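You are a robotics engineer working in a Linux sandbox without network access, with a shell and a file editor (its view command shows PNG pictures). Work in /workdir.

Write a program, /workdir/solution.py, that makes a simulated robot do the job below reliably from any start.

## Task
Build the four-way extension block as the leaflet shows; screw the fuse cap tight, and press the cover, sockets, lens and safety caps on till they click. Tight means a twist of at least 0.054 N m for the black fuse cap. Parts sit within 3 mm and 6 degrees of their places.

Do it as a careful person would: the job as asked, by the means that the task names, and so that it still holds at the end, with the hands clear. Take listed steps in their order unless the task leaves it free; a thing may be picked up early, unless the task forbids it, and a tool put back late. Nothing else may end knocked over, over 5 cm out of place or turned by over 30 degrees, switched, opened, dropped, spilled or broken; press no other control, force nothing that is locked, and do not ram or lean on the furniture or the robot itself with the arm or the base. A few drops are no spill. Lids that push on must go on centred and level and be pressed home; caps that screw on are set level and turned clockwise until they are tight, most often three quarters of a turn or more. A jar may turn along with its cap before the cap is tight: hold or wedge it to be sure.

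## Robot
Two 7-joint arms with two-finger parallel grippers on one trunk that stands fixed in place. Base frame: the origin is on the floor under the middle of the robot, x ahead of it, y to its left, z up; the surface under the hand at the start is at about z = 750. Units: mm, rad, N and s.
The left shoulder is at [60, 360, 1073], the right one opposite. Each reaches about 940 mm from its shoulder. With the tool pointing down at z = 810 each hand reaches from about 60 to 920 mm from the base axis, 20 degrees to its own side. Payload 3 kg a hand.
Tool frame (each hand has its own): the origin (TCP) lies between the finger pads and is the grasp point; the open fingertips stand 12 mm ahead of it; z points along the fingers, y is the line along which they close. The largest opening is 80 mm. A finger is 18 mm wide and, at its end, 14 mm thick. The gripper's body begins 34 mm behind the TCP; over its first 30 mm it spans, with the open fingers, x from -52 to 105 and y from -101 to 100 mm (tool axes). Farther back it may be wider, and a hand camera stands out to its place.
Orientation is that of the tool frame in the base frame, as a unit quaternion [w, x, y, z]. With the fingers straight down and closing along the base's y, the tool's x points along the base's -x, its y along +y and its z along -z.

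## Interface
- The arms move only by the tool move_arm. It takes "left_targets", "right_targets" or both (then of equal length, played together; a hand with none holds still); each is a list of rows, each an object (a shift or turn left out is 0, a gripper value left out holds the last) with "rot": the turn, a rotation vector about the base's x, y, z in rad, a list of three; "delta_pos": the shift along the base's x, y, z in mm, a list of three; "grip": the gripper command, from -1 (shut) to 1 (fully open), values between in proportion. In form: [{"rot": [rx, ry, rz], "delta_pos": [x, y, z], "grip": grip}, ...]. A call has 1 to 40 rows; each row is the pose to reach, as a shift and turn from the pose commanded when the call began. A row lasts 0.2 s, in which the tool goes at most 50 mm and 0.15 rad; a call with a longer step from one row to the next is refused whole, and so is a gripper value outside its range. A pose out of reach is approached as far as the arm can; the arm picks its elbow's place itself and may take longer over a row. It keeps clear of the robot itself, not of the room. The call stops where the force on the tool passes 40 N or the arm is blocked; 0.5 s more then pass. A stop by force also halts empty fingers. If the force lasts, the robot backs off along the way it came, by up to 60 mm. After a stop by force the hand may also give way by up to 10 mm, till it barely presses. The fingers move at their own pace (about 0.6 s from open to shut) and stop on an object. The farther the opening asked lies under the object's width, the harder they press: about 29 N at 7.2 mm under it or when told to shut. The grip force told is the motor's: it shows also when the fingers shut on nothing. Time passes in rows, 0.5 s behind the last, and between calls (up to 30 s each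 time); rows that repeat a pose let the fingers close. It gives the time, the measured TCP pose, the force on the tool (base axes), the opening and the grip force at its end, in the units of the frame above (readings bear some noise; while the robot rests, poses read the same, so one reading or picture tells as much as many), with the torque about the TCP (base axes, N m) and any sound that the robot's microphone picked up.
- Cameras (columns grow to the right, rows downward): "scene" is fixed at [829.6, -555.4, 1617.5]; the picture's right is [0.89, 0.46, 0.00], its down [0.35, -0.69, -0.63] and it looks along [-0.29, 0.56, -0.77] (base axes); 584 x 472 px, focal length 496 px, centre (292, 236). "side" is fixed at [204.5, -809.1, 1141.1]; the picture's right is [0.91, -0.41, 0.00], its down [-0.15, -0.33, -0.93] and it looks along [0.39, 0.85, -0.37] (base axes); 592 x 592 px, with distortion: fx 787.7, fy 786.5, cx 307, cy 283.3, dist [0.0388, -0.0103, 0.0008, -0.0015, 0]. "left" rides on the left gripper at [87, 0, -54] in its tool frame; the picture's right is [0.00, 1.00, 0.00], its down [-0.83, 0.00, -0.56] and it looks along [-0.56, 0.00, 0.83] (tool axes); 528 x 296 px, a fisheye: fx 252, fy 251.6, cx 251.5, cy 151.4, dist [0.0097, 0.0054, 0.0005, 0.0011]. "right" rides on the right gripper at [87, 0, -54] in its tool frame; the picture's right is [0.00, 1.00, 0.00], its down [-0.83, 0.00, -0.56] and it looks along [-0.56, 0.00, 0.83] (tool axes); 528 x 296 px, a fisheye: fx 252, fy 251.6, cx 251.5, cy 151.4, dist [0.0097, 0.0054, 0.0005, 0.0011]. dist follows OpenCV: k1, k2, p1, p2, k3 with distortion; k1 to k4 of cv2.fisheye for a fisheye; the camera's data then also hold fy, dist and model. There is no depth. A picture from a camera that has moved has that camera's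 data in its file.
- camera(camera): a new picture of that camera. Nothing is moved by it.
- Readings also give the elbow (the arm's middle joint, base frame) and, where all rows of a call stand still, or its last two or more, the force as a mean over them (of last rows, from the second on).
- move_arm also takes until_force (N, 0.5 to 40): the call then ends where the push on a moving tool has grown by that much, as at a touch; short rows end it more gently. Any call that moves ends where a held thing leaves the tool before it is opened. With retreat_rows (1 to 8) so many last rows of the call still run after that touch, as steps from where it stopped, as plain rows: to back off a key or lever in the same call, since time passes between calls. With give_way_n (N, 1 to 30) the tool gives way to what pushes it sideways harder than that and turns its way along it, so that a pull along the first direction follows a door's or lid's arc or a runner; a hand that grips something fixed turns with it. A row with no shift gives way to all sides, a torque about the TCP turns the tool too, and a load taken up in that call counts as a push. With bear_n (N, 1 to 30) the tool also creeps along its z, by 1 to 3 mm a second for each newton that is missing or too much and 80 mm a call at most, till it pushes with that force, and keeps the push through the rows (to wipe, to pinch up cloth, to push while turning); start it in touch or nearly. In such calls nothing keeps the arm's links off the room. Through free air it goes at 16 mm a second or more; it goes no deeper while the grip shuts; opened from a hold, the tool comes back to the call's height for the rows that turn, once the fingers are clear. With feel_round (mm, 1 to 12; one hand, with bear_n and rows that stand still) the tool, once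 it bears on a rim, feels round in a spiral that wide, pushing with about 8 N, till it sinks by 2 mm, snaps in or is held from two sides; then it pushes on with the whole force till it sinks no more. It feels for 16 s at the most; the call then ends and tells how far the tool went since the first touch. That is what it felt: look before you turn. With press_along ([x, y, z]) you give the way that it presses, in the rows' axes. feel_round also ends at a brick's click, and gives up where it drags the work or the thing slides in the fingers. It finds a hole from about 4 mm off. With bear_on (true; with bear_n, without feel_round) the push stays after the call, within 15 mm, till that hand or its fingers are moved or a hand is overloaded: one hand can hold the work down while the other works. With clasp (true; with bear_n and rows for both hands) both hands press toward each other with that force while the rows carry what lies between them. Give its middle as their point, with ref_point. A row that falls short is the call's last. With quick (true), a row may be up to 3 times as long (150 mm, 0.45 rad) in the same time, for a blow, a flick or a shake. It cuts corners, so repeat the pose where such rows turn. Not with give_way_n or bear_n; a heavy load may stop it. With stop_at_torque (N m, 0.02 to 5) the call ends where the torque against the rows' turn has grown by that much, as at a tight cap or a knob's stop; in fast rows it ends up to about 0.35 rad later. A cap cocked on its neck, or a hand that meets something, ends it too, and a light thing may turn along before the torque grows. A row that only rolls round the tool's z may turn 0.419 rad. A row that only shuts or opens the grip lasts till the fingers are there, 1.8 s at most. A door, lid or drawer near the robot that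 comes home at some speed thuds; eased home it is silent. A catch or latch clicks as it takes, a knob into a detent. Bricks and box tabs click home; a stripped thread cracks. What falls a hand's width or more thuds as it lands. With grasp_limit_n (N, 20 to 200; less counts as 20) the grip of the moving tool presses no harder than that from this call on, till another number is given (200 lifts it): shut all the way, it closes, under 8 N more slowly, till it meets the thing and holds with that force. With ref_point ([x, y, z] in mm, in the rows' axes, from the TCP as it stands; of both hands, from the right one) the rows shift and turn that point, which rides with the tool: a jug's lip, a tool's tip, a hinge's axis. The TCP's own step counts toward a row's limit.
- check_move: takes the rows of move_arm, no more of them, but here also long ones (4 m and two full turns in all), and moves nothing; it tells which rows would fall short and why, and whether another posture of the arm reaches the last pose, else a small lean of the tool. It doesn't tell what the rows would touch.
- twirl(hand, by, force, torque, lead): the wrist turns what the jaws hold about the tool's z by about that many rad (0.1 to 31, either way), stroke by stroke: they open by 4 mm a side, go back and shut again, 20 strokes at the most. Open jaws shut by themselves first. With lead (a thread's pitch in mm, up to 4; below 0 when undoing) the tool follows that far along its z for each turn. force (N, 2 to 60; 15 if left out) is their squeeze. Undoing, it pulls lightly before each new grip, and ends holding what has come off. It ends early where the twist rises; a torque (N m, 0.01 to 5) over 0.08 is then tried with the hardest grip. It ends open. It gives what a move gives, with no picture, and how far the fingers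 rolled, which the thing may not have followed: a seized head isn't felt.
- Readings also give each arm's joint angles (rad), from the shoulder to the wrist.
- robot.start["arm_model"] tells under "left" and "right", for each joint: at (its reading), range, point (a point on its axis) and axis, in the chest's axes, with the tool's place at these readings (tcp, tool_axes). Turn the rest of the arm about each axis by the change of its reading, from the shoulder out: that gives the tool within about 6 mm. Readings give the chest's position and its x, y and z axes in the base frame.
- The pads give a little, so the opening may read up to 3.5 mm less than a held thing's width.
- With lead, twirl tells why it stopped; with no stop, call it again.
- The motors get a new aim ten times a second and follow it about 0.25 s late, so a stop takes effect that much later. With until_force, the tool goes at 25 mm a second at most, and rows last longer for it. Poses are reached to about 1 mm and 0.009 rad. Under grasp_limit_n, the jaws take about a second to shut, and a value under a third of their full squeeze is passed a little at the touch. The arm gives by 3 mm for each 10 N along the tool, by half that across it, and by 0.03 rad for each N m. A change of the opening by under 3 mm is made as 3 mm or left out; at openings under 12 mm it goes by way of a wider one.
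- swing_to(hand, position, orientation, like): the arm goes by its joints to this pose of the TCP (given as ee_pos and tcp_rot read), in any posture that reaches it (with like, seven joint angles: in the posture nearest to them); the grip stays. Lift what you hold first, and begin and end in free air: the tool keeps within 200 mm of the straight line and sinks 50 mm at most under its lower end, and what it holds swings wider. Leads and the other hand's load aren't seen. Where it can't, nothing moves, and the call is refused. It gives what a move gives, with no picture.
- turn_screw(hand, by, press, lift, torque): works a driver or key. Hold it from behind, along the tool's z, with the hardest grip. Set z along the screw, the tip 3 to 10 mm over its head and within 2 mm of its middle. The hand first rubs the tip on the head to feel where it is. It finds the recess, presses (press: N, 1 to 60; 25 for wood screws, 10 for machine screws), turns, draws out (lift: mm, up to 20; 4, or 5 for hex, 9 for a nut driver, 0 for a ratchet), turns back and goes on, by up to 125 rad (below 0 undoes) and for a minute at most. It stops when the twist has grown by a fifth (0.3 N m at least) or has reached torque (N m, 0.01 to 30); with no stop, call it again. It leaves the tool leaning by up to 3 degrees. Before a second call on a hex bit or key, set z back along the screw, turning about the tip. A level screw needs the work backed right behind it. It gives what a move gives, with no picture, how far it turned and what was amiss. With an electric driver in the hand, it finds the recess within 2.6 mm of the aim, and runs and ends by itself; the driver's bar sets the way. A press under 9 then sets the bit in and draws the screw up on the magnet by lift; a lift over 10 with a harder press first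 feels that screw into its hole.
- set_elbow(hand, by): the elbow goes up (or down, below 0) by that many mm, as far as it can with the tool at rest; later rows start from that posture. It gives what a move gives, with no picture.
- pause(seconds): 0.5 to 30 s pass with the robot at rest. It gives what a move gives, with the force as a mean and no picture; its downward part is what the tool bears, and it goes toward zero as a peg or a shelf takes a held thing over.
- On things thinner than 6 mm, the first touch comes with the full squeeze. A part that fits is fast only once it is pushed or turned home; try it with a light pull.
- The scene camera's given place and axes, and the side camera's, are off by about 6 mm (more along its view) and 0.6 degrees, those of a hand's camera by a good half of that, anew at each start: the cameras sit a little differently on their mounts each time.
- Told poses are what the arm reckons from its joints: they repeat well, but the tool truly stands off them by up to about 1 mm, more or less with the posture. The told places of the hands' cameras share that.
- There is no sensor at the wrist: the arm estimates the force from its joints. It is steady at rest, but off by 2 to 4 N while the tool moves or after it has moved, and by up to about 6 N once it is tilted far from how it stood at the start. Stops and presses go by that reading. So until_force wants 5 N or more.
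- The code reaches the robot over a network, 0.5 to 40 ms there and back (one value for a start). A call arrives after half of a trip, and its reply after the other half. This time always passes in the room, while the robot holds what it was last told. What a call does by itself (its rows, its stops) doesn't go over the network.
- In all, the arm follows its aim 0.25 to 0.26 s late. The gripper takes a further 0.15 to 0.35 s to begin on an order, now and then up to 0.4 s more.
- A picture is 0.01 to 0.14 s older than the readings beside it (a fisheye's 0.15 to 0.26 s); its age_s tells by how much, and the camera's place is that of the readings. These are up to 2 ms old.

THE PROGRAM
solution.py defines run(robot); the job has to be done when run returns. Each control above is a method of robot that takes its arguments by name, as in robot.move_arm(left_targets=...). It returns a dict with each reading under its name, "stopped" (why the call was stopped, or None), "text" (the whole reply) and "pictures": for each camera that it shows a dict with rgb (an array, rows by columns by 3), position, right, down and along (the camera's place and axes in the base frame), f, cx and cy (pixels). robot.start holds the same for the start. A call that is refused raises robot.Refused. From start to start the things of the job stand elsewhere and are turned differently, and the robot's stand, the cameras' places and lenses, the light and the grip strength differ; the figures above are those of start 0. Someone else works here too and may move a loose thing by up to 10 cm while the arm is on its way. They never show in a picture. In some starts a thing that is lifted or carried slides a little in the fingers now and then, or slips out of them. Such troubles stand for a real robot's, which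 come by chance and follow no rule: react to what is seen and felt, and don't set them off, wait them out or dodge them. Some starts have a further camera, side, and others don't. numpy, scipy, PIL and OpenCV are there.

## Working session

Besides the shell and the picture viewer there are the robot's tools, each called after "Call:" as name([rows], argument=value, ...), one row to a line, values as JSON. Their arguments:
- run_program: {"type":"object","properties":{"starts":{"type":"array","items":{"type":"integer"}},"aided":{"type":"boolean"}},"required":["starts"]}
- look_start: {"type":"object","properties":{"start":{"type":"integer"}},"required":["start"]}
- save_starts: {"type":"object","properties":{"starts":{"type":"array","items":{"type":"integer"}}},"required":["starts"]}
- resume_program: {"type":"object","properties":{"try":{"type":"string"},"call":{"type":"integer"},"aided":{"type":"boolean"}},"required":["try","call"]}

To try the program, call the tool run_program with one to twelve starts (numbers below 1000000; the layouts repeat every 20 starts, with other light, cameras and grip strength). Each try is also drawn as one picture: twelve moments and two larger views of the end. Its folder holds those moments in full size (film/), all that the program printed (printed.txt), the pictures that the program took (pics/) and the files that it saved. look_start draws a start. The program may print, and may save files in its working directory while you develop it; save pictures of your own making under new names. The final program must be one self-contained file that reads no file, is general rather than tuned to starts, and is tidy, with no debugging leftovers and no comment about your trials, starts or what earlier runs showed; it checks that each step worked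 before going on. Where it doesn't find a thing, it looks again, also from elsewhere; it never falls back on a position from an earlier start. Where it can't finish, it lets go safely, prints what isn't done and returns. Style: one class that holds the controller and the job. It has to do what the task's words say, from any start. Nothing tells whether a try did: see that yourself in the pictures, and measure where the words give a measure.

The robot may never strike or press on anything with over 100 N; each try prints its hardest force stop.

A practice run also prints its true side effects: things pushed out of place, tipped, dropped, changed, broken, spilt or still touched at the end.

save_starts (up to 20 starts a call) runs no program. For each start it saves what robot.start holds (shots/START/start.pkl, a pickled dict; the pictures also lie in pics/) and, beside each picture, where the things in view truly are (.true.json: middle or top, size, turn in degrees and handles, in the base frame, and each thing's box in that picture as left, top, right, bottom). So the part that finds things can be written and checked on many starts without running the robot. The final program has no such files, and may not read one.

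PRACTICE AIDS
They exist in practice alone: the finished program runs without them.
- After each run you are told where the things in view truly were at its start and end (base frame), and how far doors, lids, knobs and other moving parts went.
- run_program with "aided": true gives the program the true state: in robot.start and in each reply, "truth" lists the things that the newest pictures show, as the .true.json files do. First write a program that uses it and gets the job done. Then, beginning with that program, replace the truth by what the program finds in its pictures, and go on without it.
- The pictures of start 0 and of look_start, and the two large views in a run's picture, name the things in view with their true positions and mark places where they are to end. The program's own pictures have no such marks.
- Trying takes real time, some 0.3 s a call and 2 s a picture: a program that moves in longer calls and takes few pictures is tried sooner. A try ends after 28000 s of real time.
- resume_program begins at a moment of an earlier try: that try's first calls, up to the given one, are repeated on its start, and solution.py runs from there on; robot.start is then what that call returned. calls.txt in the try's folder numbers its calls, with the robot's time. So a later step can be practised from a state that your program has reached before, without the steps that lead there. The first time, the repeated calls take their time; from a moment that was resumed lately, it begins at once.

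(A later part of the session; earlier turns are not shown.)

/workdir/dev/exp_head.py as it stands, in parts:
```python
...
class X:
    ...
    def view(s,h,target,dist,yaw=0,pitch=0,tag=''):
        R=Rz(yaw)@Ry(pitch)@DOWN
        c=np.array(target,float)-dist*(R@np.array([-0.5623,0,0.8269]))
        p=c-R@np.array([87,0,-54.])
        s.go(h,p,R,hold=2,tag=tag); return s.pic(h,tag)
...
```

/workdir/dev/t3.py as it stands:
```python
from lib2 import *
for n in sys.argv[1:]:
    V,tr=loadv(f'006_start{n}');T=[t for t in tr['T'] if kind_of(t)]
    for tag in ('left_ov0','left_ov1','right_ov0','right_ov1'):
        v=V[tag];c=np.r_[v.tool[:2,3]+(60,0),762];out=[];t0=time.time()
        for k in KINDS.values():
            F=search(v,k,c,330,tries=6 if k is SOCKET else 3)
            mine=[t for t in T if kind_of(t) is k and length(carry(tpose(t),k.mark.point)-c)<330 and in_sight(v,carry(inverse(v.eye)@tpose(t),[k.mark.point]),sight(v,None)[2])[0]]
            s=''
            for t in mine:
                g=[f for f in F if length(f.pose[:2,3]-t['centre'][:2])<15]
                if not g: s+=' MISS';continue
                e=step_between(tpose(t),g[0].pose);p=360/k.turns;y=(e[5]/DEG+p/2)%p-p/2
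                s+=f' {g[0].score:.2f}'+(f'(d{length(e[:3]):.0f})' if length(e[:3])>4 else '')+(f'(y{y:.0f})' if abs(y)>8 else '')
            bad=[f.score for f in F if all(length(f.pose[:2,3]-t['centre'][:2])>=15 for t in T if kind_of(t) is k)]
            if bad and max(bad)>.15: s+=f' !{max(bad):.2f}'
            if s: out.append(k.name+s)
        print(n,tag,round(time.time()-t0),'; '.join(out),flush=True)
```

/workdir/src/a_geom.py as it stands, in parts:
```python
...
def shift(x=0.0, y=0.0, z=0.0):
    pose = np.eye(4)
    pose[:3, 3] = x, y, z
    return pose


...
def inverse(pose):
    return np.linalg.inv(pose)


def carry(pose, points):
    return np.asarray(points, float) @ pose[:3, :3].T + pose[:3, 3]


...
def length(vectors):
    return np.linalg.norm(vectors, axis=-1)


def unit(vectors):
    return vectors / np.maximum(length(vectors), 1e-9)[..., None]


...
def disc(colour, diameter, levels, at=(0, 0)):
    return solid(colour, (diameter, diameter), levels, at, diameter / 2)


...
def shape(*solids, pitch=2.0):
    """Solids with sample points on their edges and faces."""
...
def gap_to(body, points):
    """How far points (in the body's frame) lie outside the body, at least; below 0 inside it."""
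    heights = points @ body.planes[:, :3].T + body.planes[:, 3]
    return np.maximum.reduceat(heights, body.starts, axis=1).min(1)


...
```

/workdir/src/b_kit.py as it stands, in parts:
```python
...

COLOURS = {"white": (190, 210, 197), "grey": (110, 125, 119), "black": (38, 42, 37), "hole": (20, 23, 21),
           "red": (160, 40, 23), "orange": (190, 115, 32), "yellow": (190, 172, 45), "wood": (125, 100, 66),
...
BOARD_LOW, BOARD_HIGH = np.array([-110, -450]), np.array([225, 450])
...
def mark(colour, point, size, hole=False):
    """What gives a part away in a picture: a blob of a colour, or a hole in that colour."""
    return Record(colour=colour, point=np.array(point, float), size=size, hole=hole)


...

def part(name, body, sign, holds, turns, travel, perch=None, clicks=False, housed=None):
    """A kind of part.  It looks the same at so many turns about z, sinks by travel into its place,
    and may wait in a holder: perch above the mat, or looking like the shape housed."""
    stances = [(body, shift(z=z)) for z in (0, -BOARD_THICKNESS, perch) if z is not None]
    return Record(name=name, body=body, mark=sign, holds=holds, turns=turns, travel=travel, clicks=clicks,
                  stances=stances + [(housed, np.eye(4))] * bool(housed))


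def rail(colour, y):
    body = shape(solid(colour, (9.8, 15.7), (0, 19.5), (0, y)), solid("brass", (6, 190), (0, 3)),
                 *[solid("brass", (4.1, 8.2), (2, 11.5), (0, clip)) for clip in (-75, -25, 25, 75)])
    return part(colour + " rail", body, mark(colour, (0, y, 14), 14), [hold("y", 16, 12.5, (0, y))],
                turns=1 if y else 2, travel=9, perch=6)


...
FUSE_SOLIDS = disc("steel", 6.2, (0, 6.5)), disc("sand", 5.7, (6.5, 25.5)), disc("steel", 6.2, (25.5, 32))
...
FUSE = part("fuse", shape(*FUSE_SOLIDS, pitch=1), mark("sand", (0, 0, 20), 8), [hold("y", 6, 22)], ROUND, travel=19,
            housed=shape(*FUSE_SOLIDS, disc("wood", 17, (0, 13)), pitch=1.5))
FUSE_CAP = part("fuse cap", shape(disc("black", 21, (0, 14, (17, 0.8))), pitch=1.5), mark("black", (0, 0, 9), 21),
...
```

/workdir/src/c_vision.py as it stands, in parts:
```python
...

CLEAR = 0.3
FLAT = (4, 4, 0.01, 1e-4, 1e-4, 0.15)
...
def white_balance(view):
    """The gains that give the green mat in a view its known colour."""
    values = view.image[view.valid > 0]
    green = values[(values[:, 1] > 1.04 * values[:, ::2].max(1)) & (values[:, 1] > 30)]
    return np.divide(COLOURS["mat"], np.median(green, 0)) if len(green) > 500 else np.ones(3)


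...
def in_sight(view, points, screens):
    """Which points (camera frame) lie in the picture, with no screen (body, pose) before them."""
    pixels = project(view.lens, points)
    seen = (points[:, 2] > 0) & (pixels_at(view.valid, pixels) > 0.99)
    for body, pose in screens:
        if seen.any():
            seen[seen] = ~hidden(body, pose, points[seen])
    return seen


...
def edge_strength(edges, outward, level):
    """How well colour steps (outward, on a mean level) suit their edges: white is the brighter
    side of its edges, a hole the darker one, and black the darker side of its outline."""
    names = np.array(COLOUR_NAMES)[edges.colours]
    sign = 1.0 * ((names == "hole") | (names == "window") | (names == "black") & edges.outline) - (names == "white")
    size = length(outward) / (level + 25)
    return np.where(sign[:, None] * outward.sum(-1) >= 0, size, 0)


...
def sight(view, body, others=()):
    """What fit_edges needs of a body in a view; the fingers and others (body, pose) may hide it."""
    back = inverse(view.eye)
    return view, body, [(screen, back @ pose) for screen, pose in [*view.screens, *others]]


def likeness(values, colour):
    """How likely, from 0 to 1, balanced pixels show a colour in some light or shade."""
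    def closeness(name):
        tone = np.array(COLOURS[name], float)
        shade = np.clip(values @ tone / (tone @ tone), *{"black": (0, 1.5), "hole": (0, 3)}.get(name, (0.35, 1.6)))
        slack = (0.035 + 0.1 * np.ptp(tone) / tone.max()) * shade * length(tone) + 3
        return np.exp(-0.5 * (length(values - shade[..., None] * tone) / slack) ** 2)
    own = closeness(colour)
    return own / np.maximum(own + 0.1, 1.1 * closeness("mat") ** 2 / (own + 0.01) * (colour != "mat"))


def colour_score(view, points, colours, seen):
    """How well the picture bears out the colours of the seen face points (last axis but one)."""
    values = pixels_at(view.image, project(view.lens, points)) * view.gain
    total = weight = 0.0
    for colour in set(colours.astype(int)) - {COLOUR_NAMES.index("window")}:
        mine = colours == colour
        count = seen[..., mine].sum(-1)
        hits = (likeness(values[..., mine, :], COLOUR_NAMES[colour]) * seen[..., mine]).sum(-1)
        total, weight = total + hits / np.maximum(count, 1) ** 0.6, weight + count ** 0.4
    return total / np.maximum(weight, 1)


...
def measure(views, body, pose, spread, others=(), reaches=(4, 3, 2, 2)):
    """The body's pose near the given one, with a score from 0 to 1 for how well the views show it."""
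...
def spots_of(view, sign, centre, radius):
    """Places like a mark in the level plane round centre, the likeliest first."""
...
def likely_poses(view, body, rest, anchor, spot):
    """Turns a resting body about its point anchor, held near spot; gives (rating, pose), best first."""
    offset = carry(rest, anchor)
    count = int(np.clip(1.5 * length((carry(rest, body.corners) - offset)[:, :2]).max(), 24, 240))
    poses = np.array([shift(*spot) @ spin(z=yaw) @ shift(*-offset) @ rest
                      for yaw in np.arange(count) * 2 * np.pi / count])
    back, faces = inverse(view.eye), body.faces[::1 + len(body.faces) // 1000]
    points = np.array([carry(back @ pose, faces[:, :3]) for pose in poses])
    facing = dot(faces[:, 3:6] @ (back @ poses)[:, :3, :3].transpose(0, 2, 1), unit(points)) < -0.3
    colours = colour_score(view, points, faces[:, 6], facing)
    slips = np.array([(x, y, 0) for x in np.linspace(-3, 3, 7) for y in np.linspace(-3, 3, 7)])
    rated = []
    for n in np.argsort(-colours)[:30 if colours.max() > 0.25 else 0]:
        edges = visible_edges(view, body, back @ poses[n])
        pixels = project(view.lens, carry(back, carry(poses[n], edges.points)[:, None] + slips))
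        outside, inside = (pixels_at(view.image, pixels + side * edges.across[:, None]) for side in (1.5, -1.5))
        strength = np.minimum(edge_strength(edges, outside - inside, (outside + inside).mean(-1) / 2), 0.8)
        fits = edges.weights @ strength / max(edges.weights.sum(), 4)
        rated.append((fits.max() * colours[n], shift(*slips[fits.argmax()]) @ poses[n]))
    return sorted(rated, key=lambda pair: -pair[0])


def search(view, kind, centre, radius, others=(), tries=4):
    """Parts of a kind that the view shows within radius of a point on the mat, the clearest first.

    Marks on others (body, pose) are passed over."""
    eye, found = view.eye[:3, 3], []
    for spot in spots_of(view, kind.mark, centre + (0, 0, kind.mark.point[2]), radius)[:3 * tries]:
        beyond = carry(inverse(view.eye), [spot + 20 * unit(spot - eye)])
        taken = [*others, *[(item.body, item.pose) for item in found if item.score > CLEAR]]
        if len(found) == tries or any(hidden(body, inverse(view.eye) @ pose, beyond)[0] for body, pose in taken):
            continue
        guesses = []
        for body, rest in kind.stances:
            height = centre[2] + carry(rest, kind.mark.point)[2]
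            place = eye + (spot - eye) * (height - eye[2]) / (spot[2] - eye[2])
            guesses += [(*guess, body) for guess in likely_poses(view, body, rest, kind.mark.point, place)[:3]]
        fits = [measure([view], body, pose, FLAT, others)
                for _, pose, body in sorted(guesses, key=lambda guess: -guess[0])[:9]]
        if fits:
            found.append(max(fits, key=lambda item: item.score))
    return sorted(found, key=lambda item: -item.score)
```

View /workdir/tmp/m.png

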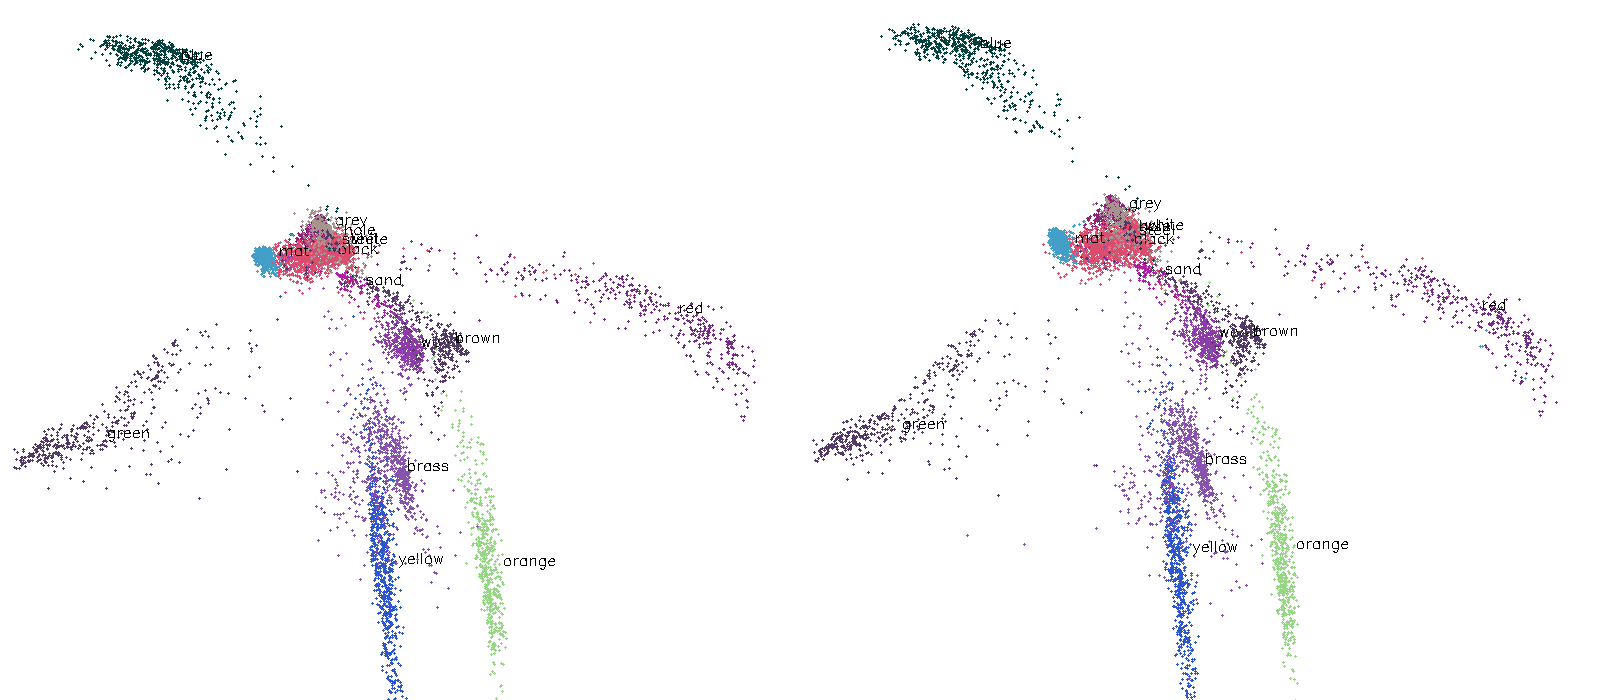

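```bash
cd /workdir && python3 - <<'E'
import re
s=open('src/b_kit.py').read()
a=s.index('COLOURS = {');b=s.index('COLOUR_NAMES')
s=s[:a]+'''# A colour runs between two hues (log red/green, log blue/green), with some slack and a range of brightness.
COLOURS = {"white": ((-0.01, -0.04), (0.03, -0.08), 0.07, (40, 400)),
           "grey": ((-0.05, 0.01), (-0.03, 0.05), 0.05, (25, 145)),
           "black": ((-0.13, -0.08), (0.08, -0.07), 0.12, (0, 52)),
           "hole": ((-0.05, 0.02), (0.02, -0.05), 0.15, (0, 50)),
           "red": ((0.6, -0.09), (1.35, -0.36), 0.2, (12, 140)),
           "orange": ((0.46, -0.7), (0.57, -1.5), 0.09, (25, 170)),
           "yellow": ((0.14, -0.7), (0.22, -1.6), 0.07, (25, 220)),
           "wood": ((0.2, -0.3), (0.28, -0.43), 0.08, (12, 110)),
           "brass": ((0.13, -0.55), (0.27, -0.95), 0.15, (15, 250)),
           "brown": ((0.33, -0.31), (0.43, -0.42), 0.08, (10, 90)),
           "green": ((-0.45, -0.42), (-1.03, -0.78), 0.18, (12, 140)),
           "blue": ((-0.3, 0.35), (-0.68, 0.64), 0.18, (15, 160)),
           "steel": ((-0.08, -0.08), (0.03, -0.03), 0.08, (35, 240)),
           "sand": ((0.04, -0.15), (0.12, -0.22), 0.07, (35, 160)),
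           "mat": ((-0.23, -0.08), (-0.19, -0.08), 0.045, (35, 140)),
           "window": None}
MAT_RGB = (70, 90, 82)
'''+s[b:]
a=s.index('def part(');b=s.index('def rail(')
s=s[:a]+'''def stance(body, sign, rest=np.eye(4)):
    """A way in which a loose part shows: its shape, its mark and its pose over the ground."""
    return Record(body=body, mark=sign, rest=rest)


def part(name, body, sign, holds, turns, travel, perch=None, clicks=False, housed=()):
    """A kind of part.  It looks the same at so many turns about z, sinks by travel into its place,
    and may wait in a holder: perch above the mat, or in the stances housed."""
    stances = [*housed, *[stance(body, sign, shift(z=z)) for z in (perch, 0) if z is not None]]
    return Record(name=name, body=body, holds=holds, turns=turns, travel=travel, clicks=clicks, stances=stances)


'''+s[b:]
s=s.replace('''housed=shape(*FUSE_SOLIDS, disc("wood", 17, (0, 13)), pitch=1.5))''','''housed=[stance(shape(*FUSE_SOLIDS, disc("wood", 17, (0, 13)), pitch=1.5), mark("wood", (0, 0, 8), 17))])''')
open('src/b_kit.py','w').write(s)
s=open('src/c_vision.py').read()
s=s.replace('COLOURS["mat"], np.median','MAT_RGB, np.median')
a=s.index('def likeness');b=s.index('def colour_score')
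s=s[:a]+'''def likeness(values, colour):
    """How likely, from 0 to 1, balanced pixels show a colour in some light or shade."""
    first, last, slack, brightness = COLOURS[colour]
    logs, level, streak = np.log(values + 10), values.mean(-1), np.subtract(last, first)
    hue = logs[..., ::2] - logs[..., 1:2] - first
    off_hue = length(hue - np.clip(hue @ streak / (streak @ streak), 0, 1)[..., None] * streak) / slack
    off_level = np.log((level + 10) / (np.clip(level, *brightness) + 10)) / 0.18
    return 1 / (1 + off_hue ** 4 + off_level ** 4) * (1 - 0.8 * likeness(values, "mat") if colour == "black" else 1)


'''+s[b:]
s=s.replace('''    colours = colour_score(view, points, faces[:, 6], facing)
''','''    colours = colour_score(view, points, faces[:, 6], facing & in_sight(view, points, []))
''').replace('(points[:, 2] > 0)','(points[..., 2] > 0)').replace("[:30 if colours.max() > 0.25 else 0]","[:max(24, count // 4) if colours.max() > 0.25 else 0]")
a=s.index('def search(')
s=s[:a]+'''def search(view, kind, ground, centre, radius, others=(), tries=4):
    """Parts of a kind that the view shows within radius of centre (x, y), the clearest first.

    ground(place) gives the height of the surface; marks on others (body, pose) are passed over."""
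    eye, back, found = view.eye[:3, 3], inverse(view.eye), []
    for way in kind.stances:
        raised = carry(way.rest, way.mark.point)[2]
        spots = spots_of(view, way.mark, np.r_[centre, ground(centre) + raised], radius)[:50]
        spots = spots[in_sight(view, carry(back, spots + 20 * unit(spots - eye)), sight(view, None, others)[2])]
        for spot in spots[:tries]:
            for _ in range(2):
                spot = eye + (spot - eye) * (ground(spot[:2]) + raised - eye[2]) / (spot[2] - eye[2])
            found += [measure([view], way.body, pose, FLAT, others)
                      for _, pose in likely_poses(view, way.body, way.rest, way.mark.point, spot)[:4]]
    return apart(found)


def middle(item):
    return carry(item.pose, (item.body.corners.min(0) + item.body.corners.max(0)) / 2)


def overlap(first, second):
    """Whether two findings take up much of the same room."""
    def share(one, other):
        return np.mean(gap_to(other.body, carry(inverse(other.pose) @ one.pose, one.body.faces[::3, :3])) < 2)
    return max(share(first, second), share(second, first)) > 0.3


def apart(found):
    """The findings, the clearest first, without those that overlap a clearer one."""
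    kept = []
    for item in sorted(found, key=lambda item: -item.score):
        if item.score > FAINT and not any(overlap(item, other) for other in kept):
            kept.append(item)
    return kept


'''
s=s.replace("CLEAR = 0.3","CLEAR, FAINT = 0.3, 0.15")
open('src/c_vision.py','w').write(s)
s=open('dev/t3.py').read()
s=s.replace("search(v,k,c,330","search(v,k,lambda p:762 if ((p-tr['B'][:2]>BOARD_LOW)&(p-tr['B'][:2]<BOARD_HIGH)).all() else 750,c[:2],330").replace("k.mark.point","k.stances[0].mark.point").replace("6 if","10 if")
open('dev/t3.py','w').write(s)
E
cd dev; export OMP_NUM_THREADS=1 OPENBLAS_NUM_THREADS=1; python3 t3.py 20 23 > ../tmp/a & python3 t3.py 25 31 > ../tmp/b; wait; cat ../tmp/a ../tmp/b
```

```text
20 left_ov0 9 inlet 0.41 !0.17; switch 0.48; brown rail 0.49; green rail 0.66(d7); blue rail 0.57; cover 0.66 !0.34; fuse 0.37 !0.27; fuse cap !0.35; base 0.39
20 left_ov1 10 inlet 0.41 !0.19; switch 0.48; brown rail 0.55; green rail 0.61(d8); blue rail 0.51; cover 0.62 !0.22; fuse 0.39 !0.26; fuse cap !0.44; base 0.23
20 right_ov0 8 fuse !0.35; fuse cap 0.51 !0.16; lens 0.52(d7); socket 0.49 0.52 0.59; safety cap 0.76
20 right_ov1 9 inlet !0.18; cover !0.39; fuse !0.23; fuse cap 0.46 !0.24; lens 0.38(d8); socket 0.72 0.58(d5) 0.59 0.47; safety cap 0.48 0.69; base 0.49
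23 left_ov0 11 inlet 0.40 !0.20; switch 0.46; brown rail 0.55(d6) !0.19; green rail 0.72(d7); blue rail 0.62; cover 0.84 !0.31; fuse 0.49 !0.33; fuse cap !0.29; base 0.58 !0.21
23 left_ov1 11 inlet 0.67 !0.26; switch 0.53(y-10); brown rail 0.55; green rail 0.62(d8); blue rail 0.60; cover 0.80 !0.42; fuse 0.54 !0.30; fuse cap !0.41; socket !0.15; base MISS !0.19
23 right_ov0 8 cover !0.42; fuse !0.35; fuse cap 0.43 !0.25; lens 0.44(d7); socket 0.58 0.52 0.64 !0.16; safety cap 0.73
23 right_ov1 9 inlet !0.23; cover !0.34; fuse !0.27; fuse cap 0.45 !0.21; lens 0.26(d10); socket 0.61 0.70 0.59 0.57; safety cap 0.54 0.69(d5); base 0.46
25 left_ov0 11 inlet MISS !0.17; switch 0.47; brown rail 0.55(d6); green rail 0.37; blue rail 0.62; cover 0.80 !0.34; fuse 0.53 !0.24; fuse cap !0.38; socket !0.15; base 0.42 !0.19
25 left_ov1 9 inlet MISS !0.21; switch 0.45; brown rail 0.53; green rail 0.40; blue rail 0.61; cover !0.40; fuse 0.50 !0.33; fuse cap !0.46; base MISS
25 right_ov0 8 inlet !0.16; fuse !0.36; fuse cap 0.42 !0.18; lens 0.45; socket 0.45 0.47 0.63; safety cap 0.76
25 right_ov1 9 inlet !0.19; green rail 0.36; cover !0.35; fuse !0.23; fuse cap 0.42 !0.22; lens 0.32; socket 0.68 0.59 0.60 0.48; safety cap 0.53 0.68; base 0.33(d11)
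31 left_ov0 10 inlet 0.55 !0.20; switch 0.47(y-10); brown rail 0.55(d6); green rail 0.64; blue rail 0.62; cover 0.69 !0.34; fuse 0.47 !0.32; fuse cap !0.36; socket !0.18; base 0.43
31 left_ov1 10 inlet 0.54 !0.33; brown rail 0.55; green rail 0.50; blue rail 0.56(d7); cover !0.39; fuse 0.45 !0.23; fuse cap !0.48; base MISS
31 right_ov0 9 fuse !0.33; fuse cap 0.49 !0.20; lens 0.43; socket 0.59 0.53 0.69; safety cap 0.78
31 right_ov1 9 inlet !0.23; cover !0.32; fuse !0.26; fuse cap 0.51 !0.24; lens 0.31(d8); socket 0.69 0.65 0.61 0.56; safety cap 0.55 0.69; base 0.50
```

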